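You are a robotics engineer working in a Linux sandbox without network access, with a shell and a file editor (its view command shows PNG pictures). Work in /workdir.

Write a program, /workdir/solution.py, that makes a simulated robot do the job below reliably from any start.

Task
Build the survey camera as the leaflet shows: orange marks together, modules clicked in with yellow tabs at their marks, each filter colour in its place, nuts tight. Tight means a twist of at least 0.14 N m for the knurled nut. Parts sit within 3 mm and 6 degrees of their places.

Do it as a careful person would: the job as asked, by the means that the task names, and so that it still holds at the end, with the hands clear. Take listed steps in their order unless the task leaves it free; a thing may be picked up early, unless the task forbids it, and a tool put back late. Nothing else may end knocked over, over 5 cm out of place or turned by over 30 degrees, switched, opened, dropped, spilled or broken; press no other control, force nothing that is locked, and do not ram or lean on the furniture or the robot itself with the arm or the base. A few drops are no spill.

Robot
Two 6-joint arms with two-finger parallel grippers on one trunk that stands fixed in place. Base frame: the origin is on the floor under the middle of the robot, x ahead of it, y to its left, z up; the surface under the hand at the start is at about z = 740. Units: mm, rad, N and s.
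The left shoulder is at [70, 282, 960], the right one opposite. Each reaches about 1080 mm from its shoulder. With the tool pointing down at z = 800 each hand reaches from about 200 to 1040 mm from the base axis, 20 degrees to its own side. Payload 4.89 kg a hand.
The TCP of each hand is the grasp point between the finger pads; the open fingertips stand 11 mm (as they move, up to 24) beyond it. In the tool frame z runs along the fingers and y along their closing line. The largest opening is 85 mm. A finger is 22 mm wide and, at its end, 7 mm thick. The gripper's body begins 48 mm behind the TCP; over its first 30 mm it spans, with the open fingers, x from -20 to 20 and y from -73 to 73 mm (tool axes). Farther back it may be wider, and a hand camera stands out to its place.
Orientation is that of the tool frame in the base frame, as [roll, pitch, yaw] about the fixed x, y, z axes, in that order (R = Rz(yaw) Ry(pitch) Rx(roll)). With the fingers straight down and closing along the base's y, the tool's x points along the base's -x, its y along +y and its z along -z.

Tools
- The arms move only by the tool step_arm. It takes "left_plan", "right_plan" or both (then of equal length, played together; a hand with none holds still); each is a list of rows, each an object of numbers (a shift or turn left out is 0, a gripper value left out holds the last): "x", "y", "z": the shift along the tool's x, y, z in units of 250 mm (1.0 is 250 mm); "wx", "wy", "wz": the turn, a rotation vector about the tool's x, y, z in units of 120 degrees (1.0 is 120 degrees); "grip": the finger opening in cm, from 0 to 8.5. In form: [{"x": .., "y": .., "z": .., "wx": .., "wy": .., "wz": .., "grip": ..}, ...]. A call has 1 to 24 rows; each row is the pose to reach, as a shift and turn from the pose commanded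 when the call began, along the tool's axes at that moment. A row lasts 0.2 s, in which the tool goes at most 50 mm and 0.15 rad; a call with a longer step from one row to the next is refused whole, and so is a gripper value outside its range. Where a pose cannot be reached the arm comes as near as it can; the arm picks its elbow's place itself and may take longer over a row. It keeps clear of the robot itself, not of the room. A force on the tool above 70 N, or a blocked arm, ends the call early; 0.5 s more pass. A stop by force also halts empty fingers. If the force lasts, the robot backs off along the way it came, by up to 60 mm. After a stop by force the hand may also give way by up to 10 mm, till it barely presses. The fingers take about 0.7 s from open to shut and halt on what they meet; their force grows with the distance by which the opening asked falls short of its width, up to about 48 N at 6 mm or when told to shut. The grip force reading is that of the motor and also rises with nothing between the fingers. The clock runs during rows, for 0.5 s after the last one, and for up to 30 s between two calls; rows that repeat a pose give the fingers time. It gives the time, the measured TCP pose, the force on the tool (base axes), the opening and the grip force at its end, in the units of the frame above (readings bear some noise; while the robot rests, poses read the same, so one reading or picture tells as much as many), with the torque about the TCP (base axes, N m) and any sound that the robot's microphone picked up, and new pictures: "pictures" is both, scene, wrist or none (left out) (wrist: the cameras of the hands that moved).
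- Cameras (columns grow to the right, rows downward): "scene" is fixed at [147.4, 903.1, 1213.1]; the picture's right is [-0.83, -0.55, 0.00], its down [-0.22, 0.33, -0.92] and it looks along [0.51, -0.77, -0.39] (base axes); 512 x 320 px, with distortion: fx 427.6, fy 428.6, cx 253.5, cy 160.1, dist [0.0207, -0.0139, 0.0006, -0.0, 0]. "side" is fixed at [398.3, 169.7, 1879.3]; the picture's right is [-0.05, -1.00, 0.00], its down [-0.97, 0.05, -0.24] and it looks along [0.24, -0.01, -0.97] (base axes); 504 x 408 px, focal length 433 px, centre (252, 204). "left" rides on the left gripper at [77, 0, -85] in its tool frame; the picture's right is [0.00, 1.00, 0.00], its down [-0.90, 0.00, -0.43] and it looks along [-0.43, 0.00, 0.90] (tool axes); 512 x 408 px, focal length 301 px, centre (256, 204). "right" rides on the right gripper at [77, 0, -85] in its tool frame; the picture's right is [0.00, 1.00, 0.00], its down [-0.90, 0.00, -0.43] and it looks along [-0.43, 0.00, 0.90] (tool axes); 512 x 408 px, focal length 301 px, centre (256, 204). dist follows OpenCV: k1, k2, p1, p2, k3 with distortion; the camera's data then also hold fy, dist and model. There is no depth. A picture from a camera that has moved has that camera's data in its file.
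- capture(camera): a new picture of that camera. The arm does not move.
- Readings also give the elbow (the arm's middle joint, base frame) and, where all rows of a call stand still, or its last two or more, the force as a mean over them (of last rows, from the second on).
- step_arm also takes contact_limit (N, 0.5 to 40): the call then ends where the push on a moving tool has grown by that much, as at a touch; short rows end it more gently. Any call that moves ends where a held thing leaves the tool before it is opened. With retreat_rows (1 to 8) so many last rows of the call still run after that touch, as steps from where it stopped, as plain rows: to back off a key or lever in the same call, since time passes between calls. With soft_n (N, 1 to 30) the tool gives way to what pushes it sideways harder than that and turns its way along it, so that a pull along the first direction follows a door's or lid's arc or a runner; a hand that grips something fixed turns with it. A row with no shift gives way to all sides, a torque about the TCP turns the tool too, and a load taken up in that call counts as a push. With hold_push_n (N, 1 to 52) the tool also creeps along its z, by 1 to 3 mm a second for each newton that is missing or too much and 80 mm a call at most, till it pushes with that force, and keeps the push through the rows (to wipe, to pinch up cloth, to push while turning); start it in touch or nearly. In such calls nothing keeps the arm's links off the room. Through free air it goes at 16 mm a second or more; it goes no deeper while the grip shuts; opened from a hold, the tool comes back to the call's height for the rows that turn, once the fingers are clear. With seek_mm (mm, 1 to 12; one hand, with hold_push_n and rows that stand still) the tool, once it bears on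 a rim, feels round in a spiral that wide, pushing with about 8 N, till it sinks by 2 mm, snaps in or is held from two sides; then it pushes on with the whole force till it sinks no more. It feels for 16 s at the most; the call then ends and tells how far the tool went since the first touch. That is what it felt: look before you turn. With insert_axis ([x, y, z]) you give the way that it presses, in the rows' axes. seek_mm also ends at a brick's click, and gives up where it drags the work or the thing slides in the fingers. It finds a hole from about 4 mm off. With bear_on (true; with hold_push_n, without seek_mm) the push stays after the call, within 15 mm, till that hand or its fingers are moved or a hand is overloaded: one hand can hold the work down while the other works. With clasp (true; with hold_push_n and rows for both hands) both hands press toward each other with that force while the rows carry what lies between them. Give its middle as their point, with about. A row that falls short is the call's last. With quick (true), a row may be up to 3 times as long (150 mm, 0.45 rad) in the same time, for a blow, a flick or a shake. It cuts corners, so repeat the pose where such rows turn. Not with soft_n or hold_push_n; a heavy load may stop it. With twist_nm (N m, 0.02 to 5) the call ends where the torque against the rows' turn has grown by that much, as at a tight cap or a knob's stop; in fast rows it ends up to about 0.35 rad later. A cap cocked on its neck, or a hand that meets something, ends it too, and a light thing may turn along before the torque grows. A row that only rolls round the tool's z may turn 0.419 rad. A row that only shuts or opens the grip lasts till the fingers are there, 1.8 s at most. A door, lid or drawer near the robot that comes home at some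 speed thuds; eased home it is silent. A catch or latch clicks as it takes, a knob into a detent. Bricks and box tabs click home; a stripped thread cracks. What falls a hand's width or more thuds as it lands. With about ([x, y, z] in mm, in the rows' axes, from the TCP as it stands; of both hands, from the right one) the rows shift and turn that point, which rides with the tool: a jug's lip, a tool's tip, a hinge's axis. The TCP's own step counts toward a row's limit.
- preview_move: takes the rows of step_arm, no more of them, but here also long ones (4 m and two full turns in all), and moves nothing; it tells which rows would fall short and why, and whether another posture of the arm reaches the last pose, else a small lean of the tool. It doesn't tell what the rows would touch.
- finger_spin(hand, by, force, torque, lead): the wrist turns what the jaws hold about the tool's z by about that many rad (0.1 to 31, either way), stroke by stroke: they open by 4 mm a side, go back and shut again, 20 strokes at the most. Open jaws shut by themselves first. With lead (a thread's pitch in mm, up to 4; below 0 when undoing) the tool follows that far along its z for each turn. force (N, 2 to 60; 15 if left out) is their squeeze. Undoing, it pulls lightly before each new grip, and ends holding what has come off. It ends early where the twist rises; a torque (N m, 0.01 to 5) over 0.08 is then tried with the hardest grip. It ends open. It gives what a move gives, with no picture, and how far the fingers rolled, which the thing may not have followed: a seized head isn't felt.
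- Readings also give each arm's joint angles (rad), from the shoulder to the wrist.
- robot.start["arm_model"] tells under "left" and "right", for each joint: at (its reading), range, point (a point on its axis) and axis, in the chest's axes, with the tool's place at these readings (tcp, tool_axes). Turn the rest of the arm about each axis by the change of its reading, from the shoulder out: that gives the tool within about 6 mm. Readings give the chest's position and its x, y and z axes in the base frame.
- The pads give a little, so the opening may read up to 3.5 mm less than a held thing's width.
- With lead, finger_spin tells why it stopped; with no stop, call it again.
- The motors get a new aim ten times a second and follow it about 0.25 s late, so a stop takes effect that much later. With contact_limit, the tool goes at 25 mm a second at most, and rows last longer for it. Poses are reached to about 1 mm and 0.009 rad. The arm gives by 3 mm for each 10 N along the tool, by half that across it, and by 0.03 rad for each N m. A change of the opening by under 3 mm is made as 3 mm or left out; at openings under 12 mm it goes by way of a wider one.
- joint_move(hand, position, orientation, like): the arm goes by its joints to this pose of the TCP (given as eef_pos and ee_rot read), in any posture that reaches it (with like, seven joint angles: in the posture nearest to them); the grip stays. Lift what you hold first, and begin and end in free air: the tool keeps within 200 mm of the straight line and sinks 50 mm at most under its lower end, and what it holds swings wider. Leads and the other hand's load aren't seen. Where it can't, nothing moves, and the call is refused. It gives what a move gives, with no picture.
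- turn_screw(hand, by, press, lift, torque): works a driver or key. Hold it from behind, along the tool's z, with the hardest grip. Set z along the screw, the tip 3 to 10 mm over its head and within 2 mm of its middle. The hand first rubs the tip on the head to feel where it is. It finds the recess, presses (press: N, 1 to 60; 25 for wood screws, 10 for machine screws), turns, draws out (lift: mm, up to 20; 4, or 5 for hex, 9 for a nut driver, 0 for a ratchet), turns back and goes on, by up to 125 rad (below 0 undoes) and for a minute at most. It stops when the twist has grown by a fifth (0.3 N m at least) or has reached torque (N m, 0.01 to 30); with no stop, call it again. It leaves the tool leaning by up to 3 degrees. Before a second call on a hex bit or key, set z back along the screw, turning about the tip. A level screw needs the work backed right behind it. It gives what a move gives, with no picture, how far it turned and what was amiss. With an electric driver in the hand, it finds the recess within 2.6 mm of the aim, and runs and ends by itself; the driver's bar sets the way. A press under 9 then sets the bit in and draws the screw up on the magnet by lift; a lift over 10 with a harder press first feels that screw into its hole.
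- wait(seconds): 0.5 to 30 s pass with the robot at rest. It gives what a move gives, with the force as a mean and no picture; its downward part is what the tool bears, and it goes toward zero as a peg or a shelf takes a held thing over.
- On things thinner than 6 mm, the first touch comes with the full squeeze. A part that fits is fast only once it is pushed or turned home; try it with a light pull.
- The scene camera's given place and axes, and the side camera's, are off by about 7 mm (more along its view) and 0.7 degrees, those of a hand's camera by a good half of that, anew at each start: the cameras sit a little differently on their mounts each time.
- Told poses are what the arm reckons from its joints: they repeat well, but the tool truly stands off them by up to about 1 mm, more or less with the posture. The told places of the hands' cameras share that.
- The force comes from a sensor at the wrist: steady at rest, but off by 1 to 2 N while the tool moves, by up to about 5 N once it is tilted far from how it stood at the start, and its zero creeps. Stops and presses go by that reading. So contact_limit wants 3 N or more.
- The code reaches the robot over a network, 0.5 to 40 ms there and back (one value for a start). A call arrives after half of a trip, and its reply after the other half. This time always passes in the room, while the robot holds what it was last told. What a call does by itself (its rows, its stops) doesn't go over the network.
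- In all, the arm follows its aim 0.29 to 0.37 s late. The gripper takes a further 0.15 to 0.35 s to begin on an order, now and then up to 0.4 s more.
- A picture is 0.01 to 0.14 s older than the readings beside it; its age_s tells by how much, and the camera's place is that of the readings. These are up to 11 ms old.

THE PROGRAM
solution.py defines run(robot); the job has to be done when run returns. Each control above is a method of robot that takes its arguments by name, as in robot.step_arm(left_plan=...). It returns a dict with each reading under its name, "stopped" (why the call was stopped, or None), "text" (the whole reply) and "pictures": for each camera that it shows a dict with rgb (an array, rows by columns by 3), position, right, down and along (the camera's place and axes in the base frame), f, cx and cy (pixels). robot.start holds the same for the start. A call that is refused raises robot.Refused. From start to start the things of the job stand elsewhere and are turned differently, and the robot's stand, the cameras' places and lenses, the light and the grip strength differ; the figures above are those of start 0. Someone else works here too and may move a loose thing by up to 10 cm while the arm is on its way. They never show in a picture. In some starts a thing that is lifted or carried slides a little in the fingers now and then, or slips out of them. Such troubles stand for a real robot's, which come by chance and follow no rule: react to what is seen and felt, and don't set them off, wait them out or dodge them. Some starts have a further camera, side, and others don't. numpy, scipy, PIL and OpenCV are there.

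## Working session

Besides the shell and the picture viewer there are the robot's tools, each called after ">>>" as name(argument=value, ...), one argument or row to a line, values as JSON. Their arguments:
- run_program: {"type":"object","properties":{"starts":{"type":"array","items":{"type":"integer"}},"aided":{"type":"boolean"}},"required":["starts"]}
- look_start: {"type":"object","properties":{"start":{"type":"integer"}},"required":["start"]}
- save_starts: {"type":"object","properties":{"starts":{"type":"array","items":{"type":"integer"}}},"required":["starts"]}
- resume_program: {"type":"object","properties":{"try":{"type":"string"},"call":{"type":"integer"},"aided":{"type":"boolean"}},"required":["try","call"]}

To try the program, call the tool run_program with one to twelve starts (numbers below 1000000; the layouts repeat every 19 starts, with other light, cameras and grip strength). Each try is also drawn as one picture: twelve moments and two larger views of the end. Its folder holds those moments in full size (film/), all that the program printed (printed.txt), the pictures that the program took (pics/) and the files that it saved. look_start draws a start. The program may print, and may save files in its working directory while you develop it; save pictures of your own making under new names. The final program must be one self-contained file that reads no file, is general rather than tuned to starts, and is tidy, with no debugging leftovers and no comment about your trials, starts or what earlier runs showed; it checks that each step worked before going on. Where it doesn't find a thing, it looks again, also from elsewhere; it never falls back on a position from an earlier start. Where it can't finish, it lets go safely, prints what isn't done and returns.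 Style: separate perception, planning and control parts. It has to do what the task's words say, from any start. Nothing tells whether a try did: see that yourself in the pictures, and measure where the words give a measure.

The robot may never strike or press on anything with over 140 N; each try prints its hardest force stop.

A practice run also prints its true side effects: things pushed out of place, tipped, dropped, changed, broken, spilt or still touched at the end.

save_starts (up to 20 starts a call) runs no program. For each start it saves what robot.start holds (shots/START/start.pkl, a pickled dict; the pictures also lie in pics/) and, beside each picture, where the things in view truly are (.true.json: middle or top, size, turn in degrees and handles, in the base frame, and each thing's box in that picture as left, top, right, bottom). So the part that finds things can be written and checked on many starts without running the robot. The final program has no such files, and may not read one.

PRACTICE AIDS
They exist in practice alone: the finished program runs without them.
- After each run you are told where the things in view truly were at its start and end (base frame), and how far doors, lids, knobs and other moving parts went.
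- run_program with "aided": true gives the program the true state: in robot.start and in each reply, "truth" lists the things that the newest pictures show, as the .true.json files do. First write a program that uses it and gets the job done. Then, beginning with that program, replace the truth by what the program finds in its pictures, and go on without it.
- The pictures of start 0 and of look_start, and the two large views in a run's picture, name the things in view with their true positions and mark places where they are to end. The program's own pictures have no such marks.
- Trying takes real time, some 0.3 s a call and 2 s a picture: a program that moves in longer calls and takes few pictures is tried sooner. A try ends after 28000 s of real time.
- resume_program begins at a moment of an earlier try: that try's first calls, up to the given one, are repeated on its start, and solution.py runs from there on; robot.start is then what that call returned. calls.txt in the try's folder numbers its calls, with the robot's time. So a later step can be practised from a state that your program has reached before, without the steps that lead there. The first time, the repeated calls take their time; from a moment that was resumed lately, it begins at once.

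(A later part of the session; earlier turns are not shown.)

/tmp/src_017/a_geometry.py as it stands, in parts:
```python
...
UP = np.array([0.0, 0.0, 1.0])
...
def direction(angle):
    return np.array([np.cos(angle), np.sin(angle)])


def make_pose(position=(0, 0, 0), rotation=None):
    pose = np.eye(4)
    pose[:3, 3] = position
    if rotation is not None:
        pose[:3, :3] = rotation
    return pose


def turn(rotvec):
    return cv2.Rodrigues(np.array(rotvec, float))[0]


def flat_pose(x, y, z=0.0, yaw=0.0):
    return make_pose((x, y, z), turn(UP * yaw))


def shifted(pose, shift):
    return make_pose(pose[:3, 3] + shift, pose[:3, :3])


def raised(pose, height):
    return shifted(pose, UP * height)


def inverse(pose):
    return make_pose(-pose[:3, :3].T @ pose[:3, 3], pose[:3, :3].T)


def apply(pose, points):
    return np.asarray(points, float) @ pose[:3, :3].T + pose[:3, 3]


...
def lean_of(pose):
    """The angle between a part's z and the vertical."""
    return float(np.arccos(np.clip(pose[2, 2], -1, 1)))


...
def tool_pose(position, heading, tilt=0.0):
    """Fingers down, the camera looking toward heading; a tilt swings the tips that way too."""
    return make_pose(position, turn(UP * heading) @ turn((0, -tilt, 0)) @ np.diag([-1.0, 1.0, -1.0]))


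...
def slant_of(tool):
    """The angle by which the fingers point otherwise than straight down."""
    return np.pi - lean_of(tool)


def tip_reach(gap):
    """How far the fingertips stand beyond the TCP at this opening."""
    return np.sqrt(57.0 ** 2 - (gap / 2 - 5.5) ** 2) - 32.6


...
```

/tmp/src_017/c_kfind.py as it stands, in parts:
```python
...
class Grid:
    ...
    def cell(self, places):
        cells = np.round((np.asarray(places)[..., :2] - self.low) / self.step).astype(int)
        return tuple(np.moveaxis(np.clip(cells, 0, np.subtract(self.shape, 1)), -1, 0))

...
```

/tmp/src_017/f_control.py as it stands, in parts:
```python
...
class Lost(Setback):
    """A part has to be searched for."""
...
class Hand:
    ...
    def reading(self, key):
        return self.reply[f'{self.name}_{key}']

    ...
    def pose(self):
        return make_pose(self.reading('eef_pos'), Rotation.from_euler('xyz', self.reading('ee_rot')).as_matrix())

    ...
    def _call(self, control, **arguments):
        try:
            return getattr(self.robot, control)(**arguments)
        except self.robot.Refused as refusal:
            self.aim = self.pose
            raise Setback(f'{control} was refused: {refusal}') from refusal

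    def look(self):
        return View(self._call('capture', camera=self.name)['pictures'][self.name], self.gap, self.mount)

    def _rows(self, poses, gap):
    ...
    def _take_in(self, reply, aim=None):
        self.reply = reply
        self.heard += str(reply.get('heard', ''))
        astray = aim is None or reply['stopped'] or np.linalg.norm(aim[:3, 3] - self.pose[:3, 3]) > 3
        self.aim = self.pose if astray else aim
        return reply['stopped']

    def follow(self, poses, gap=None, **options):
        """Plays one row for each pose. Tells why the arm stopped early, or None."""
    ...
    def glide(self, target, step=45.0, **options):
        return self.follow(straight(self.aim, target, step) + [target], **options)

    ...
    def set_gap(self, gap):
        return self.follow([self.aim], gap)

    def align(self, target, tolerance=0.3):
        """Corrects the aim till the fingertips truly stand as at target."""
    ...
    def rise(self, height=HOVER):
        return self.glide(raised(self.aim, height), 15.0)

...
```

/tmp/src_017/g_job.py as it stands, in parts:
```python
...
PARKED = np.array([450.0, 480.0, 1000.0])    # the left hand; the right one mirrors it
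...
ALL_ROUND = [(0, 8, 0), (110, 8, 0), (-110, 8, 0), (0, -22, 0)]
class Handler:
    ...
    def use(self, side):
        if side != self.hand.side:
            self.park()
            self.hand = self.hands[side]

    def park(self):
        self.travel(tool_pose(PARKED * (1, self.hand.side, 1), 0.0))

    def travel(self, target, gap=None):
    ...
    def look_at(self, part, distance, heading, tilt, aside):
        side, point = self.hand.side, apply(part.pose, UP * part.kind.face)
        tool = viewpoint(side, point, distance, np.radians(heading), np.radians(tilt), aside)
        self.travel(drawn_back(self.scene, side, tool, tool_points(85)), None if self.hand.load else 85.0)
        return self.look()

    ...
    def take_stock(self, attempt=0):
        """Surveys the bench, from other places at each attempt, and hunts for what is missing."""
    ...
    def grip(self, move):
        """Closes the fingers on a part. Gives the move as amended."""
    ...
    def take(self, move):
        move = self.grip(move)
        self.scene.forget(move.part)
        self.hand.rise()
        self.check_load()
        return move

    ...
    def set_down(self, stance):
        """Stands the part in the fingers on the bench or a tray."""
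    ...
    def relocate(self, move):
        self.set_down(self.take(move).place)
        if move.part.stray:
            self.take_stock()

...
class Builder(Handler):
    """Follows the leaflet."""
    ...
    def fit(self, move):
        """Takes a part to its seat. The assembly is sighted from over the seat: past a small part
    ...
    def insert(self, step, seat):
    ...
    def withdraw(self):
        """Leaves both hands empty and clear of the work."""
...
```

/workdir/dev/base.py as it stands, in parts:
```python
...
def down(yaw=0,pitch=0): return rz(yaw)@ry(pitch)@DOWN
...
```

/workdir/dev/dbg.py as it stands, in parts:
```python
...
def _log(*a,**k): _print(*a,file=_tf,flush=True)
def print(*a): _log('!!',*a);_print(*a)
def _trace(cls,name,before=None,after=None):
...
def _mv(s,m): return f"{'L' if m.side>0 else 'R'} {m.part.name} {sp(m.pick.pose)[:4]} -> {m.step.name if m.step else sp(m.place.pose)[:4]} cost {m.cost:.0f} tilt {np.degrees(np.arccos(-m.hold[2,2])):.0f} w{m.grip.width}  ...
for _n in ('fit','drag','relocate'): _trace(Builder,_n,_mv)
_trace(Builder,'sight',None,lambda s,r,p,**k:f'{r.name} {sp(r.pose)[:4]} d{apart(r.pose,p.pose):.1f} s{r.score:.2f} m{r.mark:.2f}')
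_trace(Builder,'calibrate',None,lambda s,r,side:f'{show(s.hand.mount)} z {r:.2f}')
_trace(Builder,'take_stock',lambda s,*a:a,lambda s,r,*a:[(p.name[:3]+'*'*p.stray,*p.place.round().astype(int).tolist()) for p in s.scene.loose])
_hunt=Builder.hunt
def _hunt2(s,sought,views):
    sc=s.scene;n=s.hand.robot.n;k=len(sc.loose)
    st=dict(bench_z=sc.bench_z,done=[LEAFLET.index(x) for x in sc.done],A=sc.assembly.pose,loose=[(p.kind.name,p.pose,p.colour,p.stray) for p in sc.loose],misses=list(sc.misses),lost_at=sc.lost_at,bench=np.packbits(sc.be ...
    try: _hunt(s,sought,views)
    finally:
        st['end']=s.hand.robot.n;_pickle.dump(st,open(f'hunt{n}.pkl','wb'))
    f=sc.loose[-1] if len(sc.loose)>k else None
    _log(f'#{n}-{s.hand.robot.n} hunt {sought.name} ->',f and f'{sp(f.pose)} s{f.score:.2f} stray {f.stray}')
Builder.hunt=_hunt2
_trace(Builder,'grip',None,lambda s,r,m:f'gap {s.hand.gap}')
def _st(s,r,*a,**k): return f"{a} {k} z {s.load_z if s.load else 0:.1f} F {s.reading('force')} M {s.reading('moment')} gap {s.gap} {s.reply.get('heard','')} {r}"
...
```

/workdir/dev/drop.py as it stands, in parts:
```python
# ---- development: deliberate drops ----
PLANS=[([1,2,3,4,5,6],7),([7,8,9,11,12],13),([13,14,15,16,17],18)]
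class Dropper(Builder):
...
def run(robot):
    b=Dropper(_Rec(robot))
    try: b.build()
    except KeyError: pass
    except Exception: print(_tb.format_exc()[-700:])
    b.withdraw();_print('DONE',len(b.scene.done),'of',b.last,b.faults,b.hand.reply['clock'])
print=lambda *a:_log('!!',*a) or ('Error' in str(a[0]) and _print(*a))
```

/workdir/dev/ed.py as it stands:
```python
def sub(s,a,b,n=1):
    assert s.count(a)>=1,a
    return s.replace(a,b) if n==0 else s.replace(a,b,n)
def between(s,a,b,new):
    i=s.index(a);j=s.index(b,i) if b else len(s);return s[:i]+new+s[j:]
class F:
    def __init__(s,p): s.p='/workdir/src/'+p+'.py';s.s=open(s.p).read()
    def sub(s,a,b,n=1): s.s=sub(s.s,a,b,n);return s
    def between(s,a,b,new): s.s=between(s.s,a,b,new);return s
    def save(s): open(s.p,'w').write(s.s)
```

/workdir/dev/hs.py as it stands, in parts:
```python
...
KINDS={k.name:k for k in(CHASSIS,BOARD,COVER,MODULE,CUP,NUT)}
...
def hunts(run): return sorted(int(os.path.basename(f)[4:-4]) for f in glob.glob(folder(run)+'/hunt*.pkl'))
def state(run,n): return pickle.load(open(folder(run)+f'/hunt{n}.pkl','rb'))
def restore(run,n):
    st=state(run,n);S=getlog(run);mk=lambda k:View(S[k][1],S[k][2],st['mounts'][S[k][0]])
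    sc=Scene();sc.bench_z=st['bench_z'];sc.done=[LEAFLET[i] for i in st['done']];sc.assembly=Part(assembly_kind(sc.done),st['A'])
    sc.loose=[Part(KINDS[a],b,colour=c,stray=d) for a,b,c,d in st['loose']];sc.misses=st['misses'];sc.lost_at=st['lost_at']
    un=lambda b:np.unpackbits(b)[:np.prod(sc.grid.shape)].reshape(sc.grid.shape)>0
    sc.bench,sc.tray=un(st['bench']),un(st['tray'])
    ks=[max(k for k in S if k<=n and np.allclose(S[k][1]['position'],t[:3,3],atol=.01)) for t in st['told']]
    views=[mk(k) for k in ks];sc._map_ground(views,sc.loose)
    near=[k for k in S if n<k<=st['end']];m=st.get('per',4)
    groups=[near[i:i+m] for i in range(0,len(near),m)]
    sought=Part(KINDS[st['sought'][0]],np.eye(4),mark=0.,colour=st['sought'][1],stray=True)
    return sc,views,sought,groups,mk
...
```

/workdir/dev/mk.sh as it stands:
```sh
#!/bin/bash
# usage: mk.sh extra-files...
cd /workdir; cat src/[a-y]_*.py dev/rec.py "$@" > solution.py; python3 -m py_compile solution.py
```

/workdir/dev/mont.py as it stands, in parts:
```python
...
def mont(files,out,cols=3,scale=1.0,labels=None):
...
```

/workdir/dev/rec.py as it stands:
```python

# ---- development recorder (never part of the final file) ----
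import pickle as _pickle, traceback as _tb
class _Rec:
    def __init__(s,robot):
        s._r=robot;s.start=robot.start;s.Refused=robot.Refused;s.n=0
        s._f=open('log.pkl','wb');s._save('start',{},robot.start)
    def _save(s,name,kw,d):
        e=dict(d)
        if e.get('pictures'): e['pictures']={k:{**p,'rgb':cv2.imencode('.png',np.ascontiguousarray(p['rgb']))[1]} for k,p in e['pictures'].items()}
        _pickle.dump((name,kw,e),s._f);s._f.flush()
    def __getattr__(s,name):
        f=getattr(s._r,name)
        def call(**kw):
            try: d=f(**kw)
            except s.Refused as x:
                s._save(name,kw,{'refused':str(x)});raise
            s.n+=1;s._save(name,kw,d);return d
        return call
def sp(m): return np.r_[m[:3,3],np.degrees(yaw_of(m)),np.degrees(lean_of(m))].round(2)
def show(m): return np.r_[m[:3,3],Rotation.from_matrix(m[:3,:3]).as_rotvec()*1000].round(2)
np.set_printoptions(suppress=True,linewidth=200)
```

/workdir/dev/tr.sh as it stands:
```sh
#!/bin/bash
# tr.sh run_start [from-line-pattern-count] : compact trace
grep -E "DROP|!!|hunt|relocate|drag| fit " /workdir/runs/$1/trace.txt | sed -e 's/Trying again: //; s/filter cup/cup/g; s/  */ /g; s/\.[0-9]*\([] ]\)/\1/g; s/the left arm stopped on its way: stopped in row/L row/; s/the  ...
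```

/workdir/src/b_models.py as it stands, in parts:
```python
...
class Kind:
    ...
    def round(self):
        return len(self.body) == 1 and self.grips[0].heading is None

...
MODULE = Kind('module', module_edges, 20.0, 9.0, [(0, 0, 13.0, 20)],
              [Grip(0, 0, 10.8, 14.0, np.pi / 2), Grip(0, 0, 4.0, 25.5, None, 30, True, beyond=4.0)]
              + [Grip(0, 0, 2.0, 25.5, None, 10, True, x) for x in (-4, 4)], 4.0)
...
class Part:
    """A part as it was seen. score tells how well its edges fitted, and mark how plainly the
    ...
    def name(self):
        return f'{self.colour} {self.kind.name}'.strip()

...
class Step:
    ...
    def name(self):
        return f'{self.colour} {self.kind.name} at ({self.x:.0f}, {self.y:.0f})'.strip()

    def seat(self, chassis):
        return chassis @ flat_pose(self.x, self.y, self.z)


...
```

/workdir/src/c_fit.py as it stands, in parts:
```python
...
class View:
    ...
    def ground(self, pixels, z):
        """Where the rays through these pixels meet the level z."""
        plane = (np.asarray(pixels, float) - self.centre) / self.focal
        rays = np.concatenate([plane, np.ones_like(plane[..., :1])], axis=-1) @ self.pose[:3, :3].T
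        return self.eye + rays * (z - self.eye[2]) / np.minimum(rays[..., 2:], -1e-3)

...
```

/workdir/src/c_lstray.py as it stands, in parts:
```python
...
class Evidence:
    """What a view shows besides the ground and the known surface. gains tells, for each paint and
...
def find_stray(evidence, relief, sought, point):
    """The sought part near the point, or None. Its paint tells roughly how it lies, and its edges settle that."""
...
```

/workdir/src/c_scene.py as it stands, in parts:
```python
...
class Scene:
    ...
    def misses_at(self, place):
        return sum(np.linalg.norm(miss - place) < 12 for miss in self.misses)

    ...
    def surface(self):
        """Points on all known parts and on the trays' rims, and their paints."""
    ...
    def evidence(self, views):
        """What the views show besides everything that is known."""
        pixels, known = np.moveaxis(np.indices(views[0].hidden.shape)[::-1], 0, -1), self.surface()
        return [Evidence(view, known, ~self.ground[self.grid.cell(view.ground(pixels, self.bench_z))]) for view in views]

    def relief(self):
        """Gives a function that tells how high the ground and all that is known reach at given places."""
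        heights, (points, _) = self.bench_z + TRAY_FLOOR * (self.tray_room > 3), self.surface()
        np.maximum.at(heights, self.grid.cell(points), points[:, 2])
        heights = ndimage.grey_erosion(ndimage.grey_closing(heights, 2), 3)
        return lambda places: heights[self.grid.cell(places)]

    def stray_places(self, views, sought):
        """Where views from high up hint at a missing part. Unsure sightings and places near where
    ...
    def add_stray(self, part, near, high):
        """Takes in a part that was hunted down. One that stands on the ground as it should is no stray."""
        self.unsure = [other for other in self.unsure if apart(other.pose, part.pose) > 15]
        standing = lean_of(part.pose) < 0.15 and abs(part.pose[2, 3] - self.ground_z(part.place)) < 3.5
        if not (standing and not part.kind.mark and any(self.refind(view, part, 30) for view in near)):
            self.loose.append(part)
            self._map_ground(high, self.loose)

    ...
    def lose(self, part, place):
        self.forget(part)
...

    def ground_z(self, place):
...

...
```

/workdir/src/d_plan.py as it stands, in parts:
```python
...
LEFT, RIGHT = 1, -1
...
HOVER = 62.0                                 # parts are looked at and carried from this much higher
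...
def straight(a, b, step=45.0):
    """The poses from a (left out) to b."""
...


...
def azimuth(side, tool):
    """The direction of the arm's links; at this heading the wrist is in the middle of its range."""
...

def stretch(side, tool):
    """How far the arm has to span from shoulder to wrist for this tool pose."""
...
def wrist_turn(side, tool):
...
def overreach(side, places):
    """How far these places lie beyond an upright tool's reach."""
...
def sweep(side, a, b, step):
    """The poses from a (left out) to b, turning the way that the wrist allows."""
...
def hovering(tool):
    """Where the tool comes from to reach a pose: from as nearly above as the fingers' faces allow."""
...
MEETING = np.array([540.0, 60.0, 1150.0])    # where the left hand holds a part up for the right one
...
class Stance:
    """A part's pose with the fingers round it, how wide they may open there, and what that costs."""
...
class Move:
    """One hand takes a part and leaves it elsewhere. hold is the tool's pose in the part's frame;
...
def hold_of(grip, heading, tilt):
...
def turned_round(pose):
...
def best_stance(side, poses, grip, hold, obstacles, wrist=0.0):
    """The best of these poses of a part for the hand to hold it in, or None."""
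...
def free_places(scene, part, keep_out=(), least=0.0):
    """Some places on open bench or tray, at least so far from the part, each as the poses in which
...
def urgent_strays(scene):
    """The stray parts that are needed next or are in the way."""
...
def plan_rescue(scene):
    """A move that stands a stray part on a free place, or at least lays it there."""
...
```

>>> run_program(
  starts=[0],
  aided=true,
)

```text
start 0: the program ran to its end; ended at 14 s after 11 calls; force stops 0; side effects: none; picture: runs/018_start0/film.png
truly, at the start (base frame, mm): camera chassis middle [784.0, 125.0, 763.0], turned 170.0 degrees; sensor board middle [816.0, 364.0, 755.0], turned 75.0 degrees; filter cup middle [572.0, 38.0, 752.0], turned -8.0 degrees; filter cup middle [775.0, -384.0, 752.0], turned 143.0 degrees; filter cup middle [563.0, -130.0, 752.0], turned 75.0 degrees; filter cup middle [803.0, -76.0, 760.0], turned 170.0 degrees; filter cup middle [558.0, 125.0, 752.0], turned -120.0 degrees; filter cup middle [891.0, 8.0, 752.0], turned -91.0 degrees; camera cover middle [770.0, -214.0, 766.0], turned -10.0 degrees; sensor module middle [666.0, 429.0, 758.0], turned 168.0 degrees; sensor module middle [703.0, 335.0, 758.0], turned -105.0 degrees; sensor module middle [703.0, 265.0, 758.0], turned -30.0 degrees; sensor module middle [695.0, 567.0, 750.0], turned 143.0 degrees; sensor module middle [550.0, 366.0, 750.0], turned 128.0 degrees; sensor module middle [609.0, 318.0, 758.0], turned 118.0 degrees; knurled nut middle [604.0, 179.0, 746.0], turned 145.0 degrees
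truly, at the end (base frame, mm): camera chassis middle [784.0, 125.0, 763.0], turned 170.0 degrees; sensor board middle [816.0, 364.0, 755.0], turned 75.0 degrees; filter cup middle [572.0, 38.0, 752.0], turned -8.0 degrees; filter cup middle [775.0, -384.0, 752.0], turned 143.0 degrees; filter cup middle [563.0, -130.0, 752.0], turned 75.0 degrees; filter cup middle [803.0, -76.0, 760.0], turned 170.0 degrees; filter cup middle [558.0, 125.0, 752.0], turned -120.0 degrees; filter cup middle [891.0, 8.0, 752.0], turned -91.0 degrees; camera cover middle [770.0, -214.0, 766.0], turned -10.0 degrees; sensor module middle [666.0, 429.0, 758.0], turned 168.0 degrees; sensor module middle [703.0, 335.0, 758.0], turned -105.0 degrees; sensor module middle [703.0, 265.0, 758.0], turned -30.0 degrees; sensor module middle [695.0, 567.0, 750.0], turned 143.0 degrees; sensor module middle [550.0, 366.0, 750.0], turned 128.0 degrees; sensor module middle [609.0, 318.0, 758.0], turned 118.0 degrees; knurled nut middle [604.0, 179.0, 746.0], turned 145.0 degrees
down l [ 540.   60. 1150.] [0.417, 0.223, 0.0, 1.302, 1.52, 1.567, -0.002] [-0.6, 0.4, 0.3] 17.2  10.0
joint_move was refused: it found no way there; nothing moved
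[ 0.40272021  0.90185625 -0.15643447]
jm l [ 540.   60. 1150.] [0.792, 0.625, 0.0, 1.011, 0.478, 2.74, 1.187] [-0.8, -0.2, 0.9] 17.2  12.2
joint_move was refused: it found no way there; nothing moved
down r [ 499. -252. 1081.] [0.075, -0.086, 0.0, 1.81, 1.723, 1.569, -0.155] [0.4, 0.3, 0.2] 32.0  14.2
joint_move was refused: it found no way there; nothing moved
[ 0.40272021 -0.90185625 -0.15643447]
joint_move was refused: it found no way there; nothing moved
```

```bash
cd /workdir/dev; cat > h1.py <<'E'
def upending(side):
    meeting=MEETING*(1,side,1);heading=azimuth(side,tool_pose(meeting,0));down=tool_pose((0,0,0),heading+side*np.pi/2)
    outward=np.r_[direction(heading),0]
    return [make_pose(meeting-200*np.sin(a)*outward,turn(a*np.cross(UP,outward))@down[:3,:3]) for a in np.linspace(0,np.pi,37)],heading
def run(robot):
    b=Builder(_Rec(robot));H=b.hands
    def st(h,tag,r=None): print(tag,h.name[0],np.round(h.pose[:3,3]),round(slant_of(h.pose),2),h.reading('joint angles'),h.reading('force'),h.gap,(r or '')[:90],h.reply['clock'])
    b.use(LEFT);b.park();b.use(RIGHT);b.park()
    for side,w,waist,ht in((LEFT,17.2,7.3,12),(RIGHT,31.5,9,24)):
        g,t=H[side],H[-side];b.hand=g
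        way,heading=upending(side);meeting=way[0][:3,3]
        b.travel(way[0],w);st(g,'down')
        for k in (1,13,25): st(g,'sw',g.follow(way[k:k+12]))
        g.align(way[-1]);st(g,'up')
        tool=tool_pose(meeting+UP*(2*tip_reach(w)+1.4),heading)
        print('twist',np.degrees(wrist_turn(-side,tool)),stretch(-side,hovering(tool)))
        b.hand=t;t.rise(260);b.travel(hovering(tool),w+13);t.align(hovering(tool));st(t,'hover');t.look()
        r=t.glide(shifted(t.aim,-UP*HOVER),5.,contact_limit=6.);st(t,'met',r);t.align(tool);r=t.set_gap(w);st(t,'closed',r);print(tool[:3,3].round(1));t.look();b.hand.robot.capture(camera='scene')
        g.set_gap(w+13);st(g,'open');t.rise();b.travel(tool_pose(PARKED*(1,-side,1)+UP*260,0));b.park();st(t,'parked')
        st(g,'back',g.follow(way[::-1]))
        b.hand=g;b.park();st(g,'parked')
E
./mk.sh dev/h1.py; cat /tmp/B3.txt | cut -c1-120 | tail -n +5
```

```text
146 17_53 green  P-0.72  15 s0.49 g-0.72 u0.03 | 2nd  42 s0.51 g-0.76 u0.31 none [694 -34 764]
148 17_53 green  P-0.71   9 s0.36 g-0.71 u0.02 | 2nd  52 s0.40 g-0.76 u0.23 none [746  15 765]
150 17_53 white  P0.88 117 s0.26 g0.85 u0.00 | 2nd  79 s0.23 g0.83 u0.00 none [1074 -332  758]
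152 17_53 white  P0.57  13 s0.87 g0.55 u0.00 | 2nd 167 s0.72 g0.45 u0.27 none [751 -82 769]
154 17_53 green  P-0.78  63 s0.42 g-0.84 u0.00 | 2nd  36 s0.38 g-0.82 u0.01 none [750  -9 770]
```

>>> run_program(
  starts=[0],
  aided=true,
)

```text
start 0: the program ran to its end; ended at 116 s after 56 calls; force stops 0; side effects: none; picture: runs/019_start0/film.png
truly, at the start (base frame, mm): camera chassis middle [784.0, 125.0, 763.0], turned 170.0 degrees; sensor board middle [816.0, 364.0, 755.0], turned 75.0 degrees; filter cup middle [572.0, 38.0, 752.0], turned -8.0 degrees; filter cup middle [775.0, -384.0, 752.0], turned 143.0 degrees; filter cup middle [563.0, -130.0, 752.0], turned 75.0 degrees; filter cup middle [803.0, -76.0, 760.0], turned 170.0 degrees; filter cup middle [558.0, 125.0, 752.0], turned -120.0 degrees; filter cup middle [891.0, 8.0, 752.0], turned -91.0 degrees; camera cover middle [770.0, -214.0, 766.0], turned -10.0 degrees; sensor module middle [666.0, 429.0, 758.0], turned 168.0 degrees; sensor module middle [703.0, 335.0, 758.0], turned -105.0 degrees; sensor module middle [703.0, 265.0, 758.0], turned -30.0 degrees; sensor module middle [695.0, 567.0, 750.0], turned 143.0 degrees; sensor module middle [550.0, 366.0, 750.0], turned 128.0 degrees; sensor module middle [609.0, 318.0, 758.0], turned 118.0 degrees; knurled nut middle [604.0, 179.0, 746.0], turned 145.0 degrees
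truly, at the end (base frame, mm): camera chassis middle [784.0, 125.0, 763.0], turned 170.0 degrees; sensor board middle [816.0, 364.0, 755.0], turned 75.0 degrees; filter cup middle [572.0, 38.0, 752.0], turned -8.0 degrees; filter cup middle [775.0, -384.0, 752.0], turned 143.0 degrees; filter cup middle [563.0, -130.0, 752.0], turned 75.0 degrees; filter cup middle [803.0, -76.0, 760.0], turned 170.0 degrees; filter cup middle [558.0, 125.0, 752.0], turned -120.0 degrees; filter cup middle [891.0, 8.0, 752.0], turned -91.0 degrees; camera cover middle [770.0, -214.0, 766.0], turned -10.0 degrees; sensor module middle [666.0, 429.0, 758.0], turned 168.0 degrees; sensor module middle [703.0, 335.0, 758.0], turned -105.0 degrees; sensor module middle [703.0, 265.0, 758.0], turned -30.0 degrees; sensor module middle [695.0, 567.0, 750.0], turned 143.0 degrees; sensor module middle [550.0, 366.0, 750.0], turned 128.0 degrees; sensor module middle [609.0, 318.0, 758.0], turned 118.0 degrees; knurled nut middle [604.0, 179.0, 746.0], turned 145.0 degrees
2.  131. 1150.] 2.1 [0.419, 0.801, 0.0, 1.136, -0.159, 1.573, 1.571] [-0.5, -0.8, 0.9] 17.2  16.1
sw l [ 541.   60. 1150.] 3.14 [0.417, 1.101, 0.0, 1.143, -0.895, 1.571, 1.569] [-1.7, -0.9, 1.6] 17.2  19.1
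up l [ 540.   60. 1150.] 3.14 [0.417, 1.101, 0.0, 1.145, -0.895, 1.571, 1.569] [-2.0, -0.8, 2.3] 17.2  23.3
twist -57.76404354216157 784.8234615107385
hover r [ 540.   60. 1262.] 0.01 [0.586, 0.529, 0.0, 0.574, 1.108, 1.569, 1.007] [0.8, 0.7, -0.4] 30.0  35.5
met r [ 540.   60. 1201.] 0.01 [0.586, 0.45, 0.0, 0.866, 1.319, 1.569, 1.007] [0.2, 0.4, 0.3] 30.0  39.0
closed r [ 540.   60. 1201.] 0.01 [0.586, 0.45, 0.0, 0.866, 1.319, 1.569, 1.007] [0.2, 0.5, 0.7] 17.2  40.3
[ 540.   60. 1200.]
open l [ 540.   60. 1150.] 3.14 [0.417, 1.101, 0.0, 1.145, -0.895, 1.571, 1.578] [-1.6, -1.1, 2.0] 30.0  41.6
parked r [ 450. -480. 1000.] 0.0 [-0.497, -0.23, 0.0, 2.145, 1.913, 1.571, -0.496] [0.5, 1.2, 0.3] 17.2  49.4
back l [ 540.   60. 1150.] 0.0 [0.419, 0.222, 0.0, 1.302, 1.524, 1.571, 1.567] [-0.5, -0.2, 0.6] 30.0  58.0
parked l [ 450.  480. 1000.] 0.0 [-0.501, -0.23, 0.0, 2.143, 1.909, 1.569, -0.497] [-0.1, -0.5, 0.4] 30.0  61.3
down r [ 541.  -60. 1150.] 0.0 [0.417, 0.223, 0.0, 1.304, 1.525, 1.569, 1.567] [-0.2, 0.3, -0.3] 32.0  64.5
sw r [ 382. -130. 1150.] 1.05 [0.417, 0.438, 0.0, 1.1, 0.489, 1.571, 1.567] [1.1, 2.3, 0.5] 32.0  67.6
sw r [ 382. -130. 1150.] 2.1 [0.417, 0.801, 0.0, 1.136, -0.159, 1.571, 1.576] [0.0, 1.3, 2.2] 32.0  70.6
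sw r [ 540.  -60. 1150.] 3.14 [0.419, 1.101, 0.0, 1.143, -0.897, 1.569, 1.573] [-2.2, -1.3, 3.0] 32.0  73.6
up r [ 540.  -60. 1150.] 3.13 [0.421, 1.1, 0.0, 1.148, -0.895, 1.578, 1.571] [-1.8, -1.4, 2.6] 32.0  77.8
twist 57.76404354216157 783.6531761755399
hover l [ 540.  -60. 1260.] 0.0 [0.586, 0.531, 0.0, 0.576, 1.107, 1.569, 1.005] [-0.2, 0.1, -0.1] 45.2  90.2
met l [ 540.  -60. 1199.] 0.0 [0.586, 0.454, 0.0, 0.862, 1.316, 1.569, 1.005] [-0.1, 0.4, 0.6] 45.2  93.8
closed l [ 540.  -60. 1199.] 0.01 [0.588, 0.452, 0.0, 0.866, 1.321, 1.578, 1.009] [-0.2, 0.5, 0.7] 32.0  95.0
[ 540.   -60.  1198.3]
open r [ 540.  -60. 1150.] 3.13 [0.421, 1.1, 0.0, 1.147, -0.897, 1.578, 1.569] [-1.5, -1.5, 2.1] 45.2  96.7
parked l [ 450.  480. 1000.] 0.0 [-0.501, -0.234, 0.0, 2.147, 1.913, 1.571, -0.499] [-0.1, 0.1, 1.0] 32.0  104.5
back r [ 540.  -60. 1150.] 0.0 [0.419, 0.222, 0.0, 1.306, 1.527, 1.573, 1.567] [0.6, 0.8, -0.3] 45.2  113.2
parked r [ 450. -480. 1000.] 0.0 [-0.499, -0.232, 0.0, 2.145, 1.911, 1.571, -0.499] [0.9, 1.3, 0.1] 45.2  116.4
```

```bash
cd /workdir/dev; grep -h "does not show" ../runs/01[2-7]*/trace.txt | sort | uniq -c; cat > /tmp/e3.py <<'E'
import sys; sys.path.insert(0,'/workdir/dev')
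from ed import F
F('b_models').sub('waist=7.3','waist=7.6').save()
f=F('d_plan')
f.sub("MEETING = np.array([540.0, 60.0, 1150.0])    # where the left hand holds a part up for the right one\n","")
f.sub("HOVER = 62.0 ","""PARKED = np.array([450.0, 480.0, 1000.0])    # the left hand; the right one mirrors it
MEETING = np.array([540.0, 60.0, 1150.0])    # where it holds a part up for the other hand
HOVER = 62.0 """)
f.sub("def hovering(tool):",'''def parking(side):
    return tool_pose(PARKED * (1, side, 1), 0.0)


def upending(side):
    """The way by which a hand comes to point straight up: its tips swing inward past the forearm."""
    meeting = MEETING * (1, side, 1)
    heading = azimuth(side, tool_pose(meeting, 0.0))
    outward, down = np.r_[direction(heading), 0], tool_pose((0, 0, 0), heading + side * np.pi / 2)
    return [make_pose(meeting - 200 * np.sin(angle) * outward, turn(angle * np.cross(UP, outward)) @ down[:3, :3])
            for angle in np.linspace(0, np.pi, 37)]


def overhead(side, tool):
    """The way from the parking place to a pose high up: first up, then across."""
    start = parking(side)
    corner = raised(start, tool[2, 3] - start[2, 3])
    return [start] + straight(start, corner) + sweep(side, corner, tool, 35.0)


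def hovering(tool):''')
f.between("def plan_turnover","def plan_easing",'''def handover(scene, part, side):
    """Two moves that turn a round part over: this hand holds it up by its foot, and the other
    takes it from there, crosswise, to a free place. None if they can't."""
    kind, obstacles = part.kind, scene.obstacles(without=[part])
    foot, head = (replace(kind.grips[0], tips=tips + 0.7) for tips in (kind.height - kind.waist, kind.waist))
    foot_hold, head_hold = hold_of(foot, 0, 0), hold_of(head, 0, 0)
    x, y, z = apply(part.pose, UP * kind.height / 2) - UP * kind.height / 2
    z = scene.ground_z((x, y)) if abs(z - scene.ground_z((x, y))) < 3 else z
    pick = best_stance(side, turned_round(flat_pose(x, y, z)), foot, foot_hold, obstacles)
    places = (best_stance(-side, poses, head, head_hold, obstacles) for poses in free_places(scene, part))
    place = pick and next(filter(None, places), None)
    if place is None:
        return None
    way = upending(side)
    held_up = way[-1] @ inverse(foot_hold)
    upright = flat_pose(*apply(held_up, UP * kind.height), azimuth(side, way[0]))
    return (Move(side, part, foot, foot_hold, pick, Stance(held_up, pick.gap, 0.0), pick.cost),
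            Move(-side, replace(part, pose=upright, stray=False), head, head_hold,
                 Stance(upright, head.width + 13, 0.0), place, place.cost))


def plan_turnover(scene):
    """The handover for a cup or nut that stands on its head, which one hand alone can't put right."""
    parts = [part for part in urgent_strays(scene)
             if part.kind.waist and lean_of(part.pose) > 2.9 and scene.misses_at(part.place) < 2]
    pairs = filter(None, (handover(scene, part, side) for part in parts for side in (LEFT, RIGHT)))
    return min(pairs, key=lambda pair: pair[0].cost + pair[1].cost, default=None)


''')
f.save()

f=F('f_control')
f.between("        for first in range(0, len(poses), 24):","    def glide",'''        while poses:
            batch, poses = poses[:24], poses[24:]
            reply = self._call('step_arm', **{self.name + '_plan': self._rows(batch, gap)}, **options)
            if self._take_in(reply, None if 'hold_push_n' in options else batch[-1]):
                return reply['stopped']
            poses = poses and straight(self.aim, poses[0]) + poses[1:]
        return None

    @contextlib.contextmanager
    def excursion(self, way, gap=None):
        """Goes along a way, and in the end back from however far it got."""
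        try:
            if self.follow(straight(self.aim, way[0]) + way, gap):
                raise Lost(f'the {self.name} arm stopped on its way to the other hand')
            self.align(way[-1], 0.5)
            yield
        finally:
            for _ in range(3):
                nearest = int(np.argmin([np.abs((pose - self.aim) * (100, 100, 100, 1)).sum() for pose in way]))
                if not self.follow(straight(self.aim, way[nearest], 15.0) + way[nearest::-1]):
                    break

''')
f.sub("    def press(self, force",'''    def close_on(self, move):
        """Goes down to a part from over it, and closes the fingers on it."""
        part, width, tool = move.part, move.grip.width, move.pick.pose @ move.hold
        failure, slack, least = (Lost, 9.0, 3.0) if part.stray else (Setback, 0.0, 1.0)
        way = tool[:3, 3] - hovering(tool)[:3, 3]
        self.align(hovering(tool), 0.6)
        touched = self.glide(shifted(self.aim, way), 5.0, contact_limit=6.0)
        if touched and (not part.stray or np.linalg.norm(tool[:3, 3] - self.pose[:3, 3]) > 6):
            self.glide(hovering(tool), 15.0)
            raise failure(f'the fingers met something on their way down to the {part.name}')
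        if not part.stray:
            self.align(tool, 0.8)
        miss = apply(inverse(self.pose) @ tool, (0, 0, 24.0)) - (0, 0, 24.0)
        if self.set_gap(0.0) or not max(width - 4.0 - slack, least) < self.gap < width + 2.5 + slack:
            self.set_gap(move.pick.gap)
            self.glide(hovering(tool), 15.0)
            raise failure(f'the fingers did not close on the {part.name}')
        self.load = replace(part, pose=shifted(inverse(move.hold), miss * (1, 0, 1)))

    def press(self, force''')
f.save()

f=F('g_job')
f.sub("PARKED = np.array([450.0, 480.0, 1000.0])    # the left hand; the right one mirrors it\n","")
f.sub("self.travel(tool_pose(PARKED * (1, self.hand.side, 1), 0.0))","self.travel(parking(self.hand.side))")
f.sub("self.scene.lost_at = hand.pose[:2, 3]","self.scene.lost_at[name] = hand.pose[:2, 3]")
f.between("        for point in self.scene.stray_places(views, sought)[:3]:","    def calibrate",'''        scene = self.scene
        points = [point for point in scene.stray_places(views, sought)
                  if min(overreach(side, point[:2]) for side in self.hands) < LEANING_REACH]
        for point in points[:3]:
            scene.misses.append(point[:2])
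            self.use(LEFT if point[1] > 0 else RIGHT)
            guess = replace(sought, pose=make_pose(point - UP * sought.kind.face))
            near = [self.look_at(guess, 190 + sought.kind.radius, *stand) for stand in ALL_ROUND]
            part = find_stray(scene.evidence(near), scene.relief(), sought, point)
            if part:
                scene.misses.pop()
                scene.add_stray(part, near, views)
                break

''')
f.between("        hand, part, tool = self.hand, move.part, move.pick.pose @ move.hold\n        failure","    def take(",'''        self.travel(hovering(move.pick.pose @ move.hold), move.pick.gap)
        self.hand.close_on(move)
        self.scene.misses.pop()
        self.move = move
        return move

''')
f.sub("    def drag(self, move):",'''    def turn_over(self, give, take):
        """Stands a part upright by way of the other hand. Should the two hands' fingers be in each
        other's way, the upper one tries higher up."""
        self.take(give)
        giver, taker, way = self.hand, self.hands[take.side], upending(give.side)
        self.travel(way[0])
        with giver.excursion(way):
            with taker.excursion(overhead(take.side, hovering(take.pick.pose @ take.hold)), take.pick.gap):
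                for lift in (0.0, 1.2, 2.4):
                    with contextlib.suppress(Setback):
                        taker.close_on(replace(take, pick=replace(take.pick, pose=raised(take.pick.pose, lift))))
                        break
                else:
                    raise Lost(f'the {take.part.name} could not be handed over')
                giver.set_gap(give.place.gap)
                giver.load, self.move = None, replace(take, pick=take.place)
        self.use(take.side)
        self.set_down(take.place)

    def drag(self, move):''')
f.sub("""        scene = self.scene
        move = plan_rescue(scene) or""","""        scene = self.scene
        turnover = plan_turnover(scene)
        if turnover:
            self.turn_over(*turnover)
            return self.take_stock()
        move = plan_rescue(scene) or""")
f.sub("""            self.fit(move)
        elif move.part is scene.assembly:
            self.drag(move)
        else:
            self.relocate(move)
""","""            return self.fit(move)
        return self.drag(move) if move.part is scene.assembly else self.relocate(move)
""")
f.sub("ENTERED = {MODULE: (-2.0, 3.9)","ENTERED = {MODULE: (-2.0, 3.6)")
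f.sub("""        hand.load = None
        raise Lost(f'the {step.name} did not come off again')""","""        hand.load = None
        self.scene.lose(self.move.part, seat[:2, 3])
        raise Lost(f'the {step.name} did not come off again')""")
f.sub("""        raise Lost(f'the {step.name} does not show in its place')""","""        self.scene.lose(self.move.part, step.seat(assembly.pose)[:2, 3])
        raise Lost(f'the {step.name} does not show in its place')""")
f.sub("""        \"\"\"Gets the hand up and empty.\"\"\"
        hand = self.hand
""","""        \"\"\"Gets the hands up and empty.\"\"\"
        hand = next((hand for hand in self.hands.values() if hand.load), self.hand)
        self.use(hand.side)
""")
f.save()
f=F('d_plan')
f.sub("WRIST_RANGE =","LEANING_REACH = 170.0                        # how much farther a leaning tool gets\nWRIST_RANGE =")
f.save()
E
python /tmp/e3.py; cat /tmp/B3.txt | cut -c1-120 | tail -n +10
```

```text
      1 !! Trying again: the white filter cup at (46, 25) does not show in its place.
156 17_53 green  P-0.57 180 s0.89 g-0.68 u0.00 | 2nd  73 s0.54 g-0.64 u0.01 none [824 -30 753]
158 17_53 green  P-0.72   9 s0.41 g-0.72 u0.03 | 2nd  36 s0.36 g-0.77 u0.11 none [747  15 765]
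160 17_53 green  P-0.68  37 s0.49 g-0.71 u0.10 | 2nd  23 s0.42 g-0.71 u0.30 none [742 -34 764]
162 17_53 green  P-0.68  43 s0.45 g-0.73 u0.10 | 2nd   7 s0.29 g-0.67 u0.10 none [742 -36 765]
164 17_53 green  P-0.51 179 s0.67 g-0.63 u0.00 | 2nd  82 s0.51 g-0.57 u0.00 none [843  22 753]
166 17_53 green  P-0.76  17 s0.32 g-0.79 u0.06 | 2nd  34 s0.31 g-0.79 u0.09 none [ 701 -113  754]
168 17_53 yellow P0.50 179 s0.74 g0.27 u0.00 | 2nd 106 s0.40 g0.45 u0.00 none [843  22 753]
170 17_53 yellow P0.51 179 s0.85 g0.30 u0.00 | 2nd 107 s0.53 g0.42 u0.00 T 180 [-1  1  1]
172 17_53 yellow P0.51 179 s0.72 g0.28 u0.00 | 2nd 106 s0.42 g0.47 u0.00 T 180 [0 1 1]
174 17_53 white  P0.88  64 s0.21 g0.87 u0.01 | 2nd 114 s0.21 g0.85 u0.01 none [1100 -296  757]
176 17_53 white  P0.85 116 s0.19 g0.84 u0.00 | 2nd  57 s0.19 g0.84 u0.03 none [1069   74  755]
178 17_53 white  P0.89  71 s0.25 g0.88 u0.00 | 2nd 108 s0.22 g0.86 u0.01 none [1089 -304  760]
```

```bash
cd /workdir/dev; python - <<'E'
from ed import F
F('g_job').sub("""            self.turn_over(*turnover)
            return self.take_stock()
""","""            return self.turn_over(*turnover)
""").save()
E
python - <<'E'
from hs import *
ims=[]
for run in ('17_53','17_52','17_50','17_45'):
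    n=hunts(run)[1];sc,views,sought,groups,mk=restore(run,n)
    level=(sc.bench_room>0)|(sc.tray_room>0);closed=ndimage.binary_closing(level,iterations=12)
    lab,k=ndimage.label(~closed);print(run,sorted(np.bincount(lab.ravel())[1:]*4)[::-1][:5])
    ims.append((np.dstack([level,sc.ground,sc.tray])*255).astype('u1')[::-1,::-1])
mont(ims,'../v/a.png',2,.7)
E
```

```text
17_53 [np.int64(709532)]
17_52 [np.int64(946984)]
17_50 [np.int64(733096)]
17_45 [np.int64(844260)]
```

View /workdir/v/a.png

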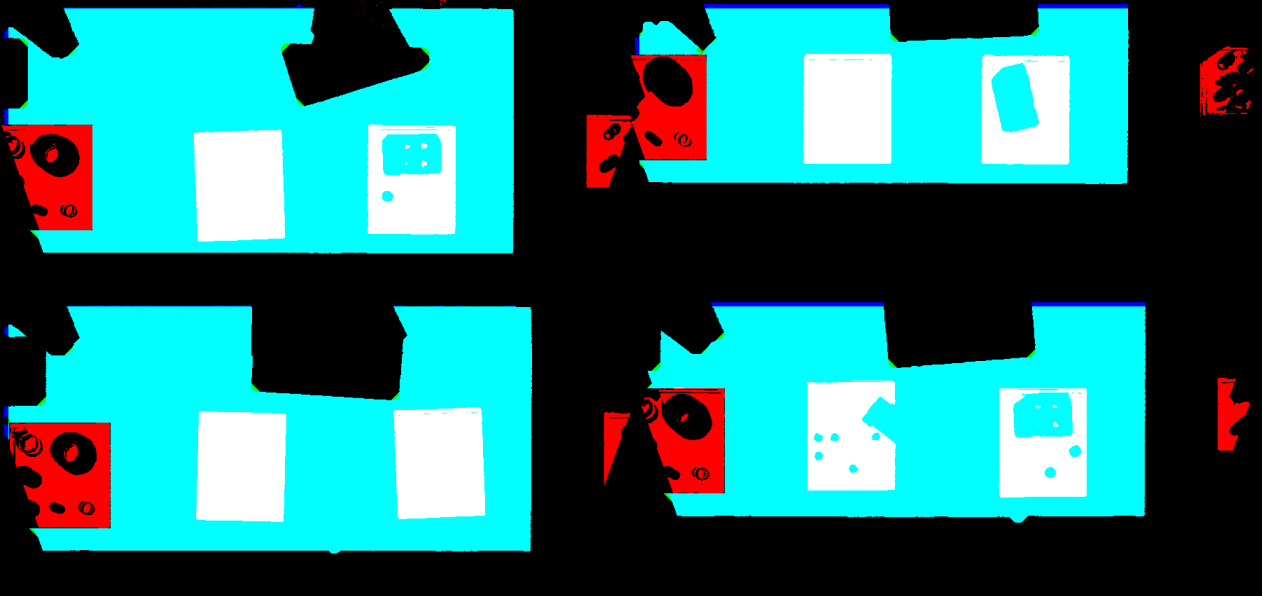

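```bash
cd /workdir/dev; cat /tmp/B3.txt | cut -c1-120 | tail -n +22; cat > t19.py <<'E'
from hs import *
for run,n in (('17_53',533),('17_53',1288),('17_53',1492)):
    for m in hunts(run):
        if m==n: break
    st=state(run,n);sc,views,sought,groups,mk=restore(run,n);sc.lost_at={};sc.misses=[]
    print(run,n,sought.name,[p.round().astype(int).tolist() for p in sc.stray_places(views,sought)[:7]])
E
python t19.py; python - <<'E'
from ed import F
f=F('c_scene')
f.between("        pixels, known = np.moveaxis","    def relief",'''        def beyond(view):
            floor, *above = (view.ground(pixels, self.bench_z + z) for z in (0, 30, 60, 100))
            leaflet = [~self.ground[self.grid.cell(points)] & (points[..., 0] > self.assembly.place[0])
                       for points in above]
            return np.any([~self.ground[self.grid.cell(floor)]] + leaflet, axis=0)

        pixels, known = np.moveaxis(np.indices(views[0].hidden.shape)[::-1], 0, -1), self.surface()
        return [Evidence(view, known, beyond(view)) for view in views]

''').save()
E
python t19.py
```

```text
180 17_54 blue f P0.75  52 s0.80 g0.72 u0.01 | 2nd 104 s0.54 g0.67 u0.03 T 53 [ 0 -1  1]
182 17_54 purple P0.64   0 s0.91 g0.64 u0.00 | 2nd 179 s0.58 g0.36 u0.06 T 0 [-1  0  1]
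184 17_54 green  P0.68   1 s0.75 g0.66 u0.00 | 2nd 177 s0.57 g0.36 u0.26 T 0 [ 0 -1  1]
186 17_54 purple P0.72  44 s0.83 g0.68 u0.00 | 2nd 122 s0.46 g0.62 u0.00 T 45 [-1  0  0]
188 17_54 purple P0.67 179 s0.78 g0.50 u0.00 | 2nd  81 s0.44 g0.60 u0.00 T 180 [-1  0  1]
190 17_54 purple P0.67 179 s0.76 g0.49 u0.00 | 2nd  88 s0.43 g0.62 u0.00 T 180 [ 0 -1  1]
17_53 533 white filter cup [[1030, -336, 746], [1150, -296, 746], [1112, -298, 746], [1134, -240, 760], [1082, 30, 746], [1068, 86, 746], [982, -270, 774]]
17_53 1288 white filter cup [[1024, 70, 746], [1118, 0, 746], [1076, 44, 788], [1136, 68, 753], [1148, 36, 746], [1002, -242, 781], [1118, -302, 746]]
17_53 1492 white filter cup [[1062, -324, 781], [1050, 72, 746], [1124, 26, 746], [1006, -314, 781], [1132, -312, 746], [992, -140, 788], [1084, -272, 767]]
17_53 533 white filter cup [[1028, -336, 746], [1116, -294, 788], [1152, -296, 746], [982, -270, 774], [1068, 86, 746], [1154, -234, 760], [962, -208, 788]]
17_53 1288 white filter cup [[1024, 70, 746], [1002, -242, 781], [1128, 72, 760], [1124, -6, 753], [1160, 36, 746], [1006, -48, 767], [1002, -192, 781]]
17_53 1492 white filter cup [[1046, 72, 746], [1056, -328, 774], [1014, -318, 767], [1134, 42, 746], [992, -140, 788], [1134, -312, 746], [1002, -20, 774]]
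```

```bash
cd /workdir/dev; python - <<'E'
from ed import F
F('c_lstray').sub("backgrounds = {'bench': 0.6, 'tray': 0.4, 'dark': 0.5 * beyond, 'shaded white': 0.5 * beyond}","backgrounds = {'bench': 0.6, 'tray': 0.4, 'dark': 0.5 * beyond, 'shaded white': 0.5 * beyond, 'white': beyond}").save()
E
python t19.py
```

```text
17_53 533 white filter cup [[1026, -342, 746], [744, -76, 774], [1066, 94, 746], [900, 42, 746], [1148, -298, 746], [1030, 136, 788], [1120, -518, 746]]
17_53 1288 white filter cup [[1022, 74, 746], [1068, -328, 795], [1144, -322, 753], [612, -82, 753], [1156, 118, 746], [1120, -514, 746], [744, -272, 788]]
17_53 1492 white filter cup [[1050, 74, 746], [1048, -332, 774], [1136, 76, 753], [1014, -326, 746], [616, -86, 746], [976, -310, 795], [976, -348, 795]]
```

```bash
cd /workdir/dev; python - <<'E'
s=open('dbg.py').read()
s=s.replace("for _n in ('fit','drag','relocate'): _trace(Builder,_n,_mv)","""for _n in ('fit','drag','relocate'): _trace(Builder,_n,_mv)
_trace(Builder,'turn_over',lambda s,a,b:_mv(s,a)+' THEN '+_mv(s,b))
import resource as _res""")
s=s.replace("for p in s.scene.loose])","for p in s.scene.loose]+[_res.getrusage(0).ru_maxrss//1024])")
s=s.replace("_trace(Builder,'grip',None,lambda s,r,m:f'gap {s.hand.gap}')","_trace(Hand,'close_on',None,lambda s,r,m:f'grip -> gap {s.gap}')")
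s=s.replace("lost_at=sc.lost_at,","lost_at=dict(sc.lost_at),unsure=[(p.kind.name,p.pose,p.colour) for p in sc.unsure],")
open('dbg.py','w').write(s)
s=open('hs.py').read()
s=s.replace("sc.lost_at=st['lost_at']","sc.lost_at=st['lost_at'];sc.unsure=[Part(KINDS[a],b,colour=c) for a,b,c in st.get('unsure',[])]")
open('hs.py','w').write(s)
s=open('drop.py').read()
s=s.replace("PLANS=[([1,2,3,4,5,6],7),([7,8,9,11,12],13),([13,14,15,16,17],18)]","PLANS=[([0,1,2,4,6],7),([7,8,10,12],13),([13,14,15,17],18),([0,3,9,16],18)]")
s=s.replace("b.withdraw();_print","b.withdraw();_log('END');_print")
open('drop.py','w').write(s)
E
sed -i 's/DROP|!!|hunt|relocate/DROP|!!|hunt|turn_over|relocate/' tr.sh; ./mk.sh dev/dbg.py dev/drop.py
```

```text
(no output)
```

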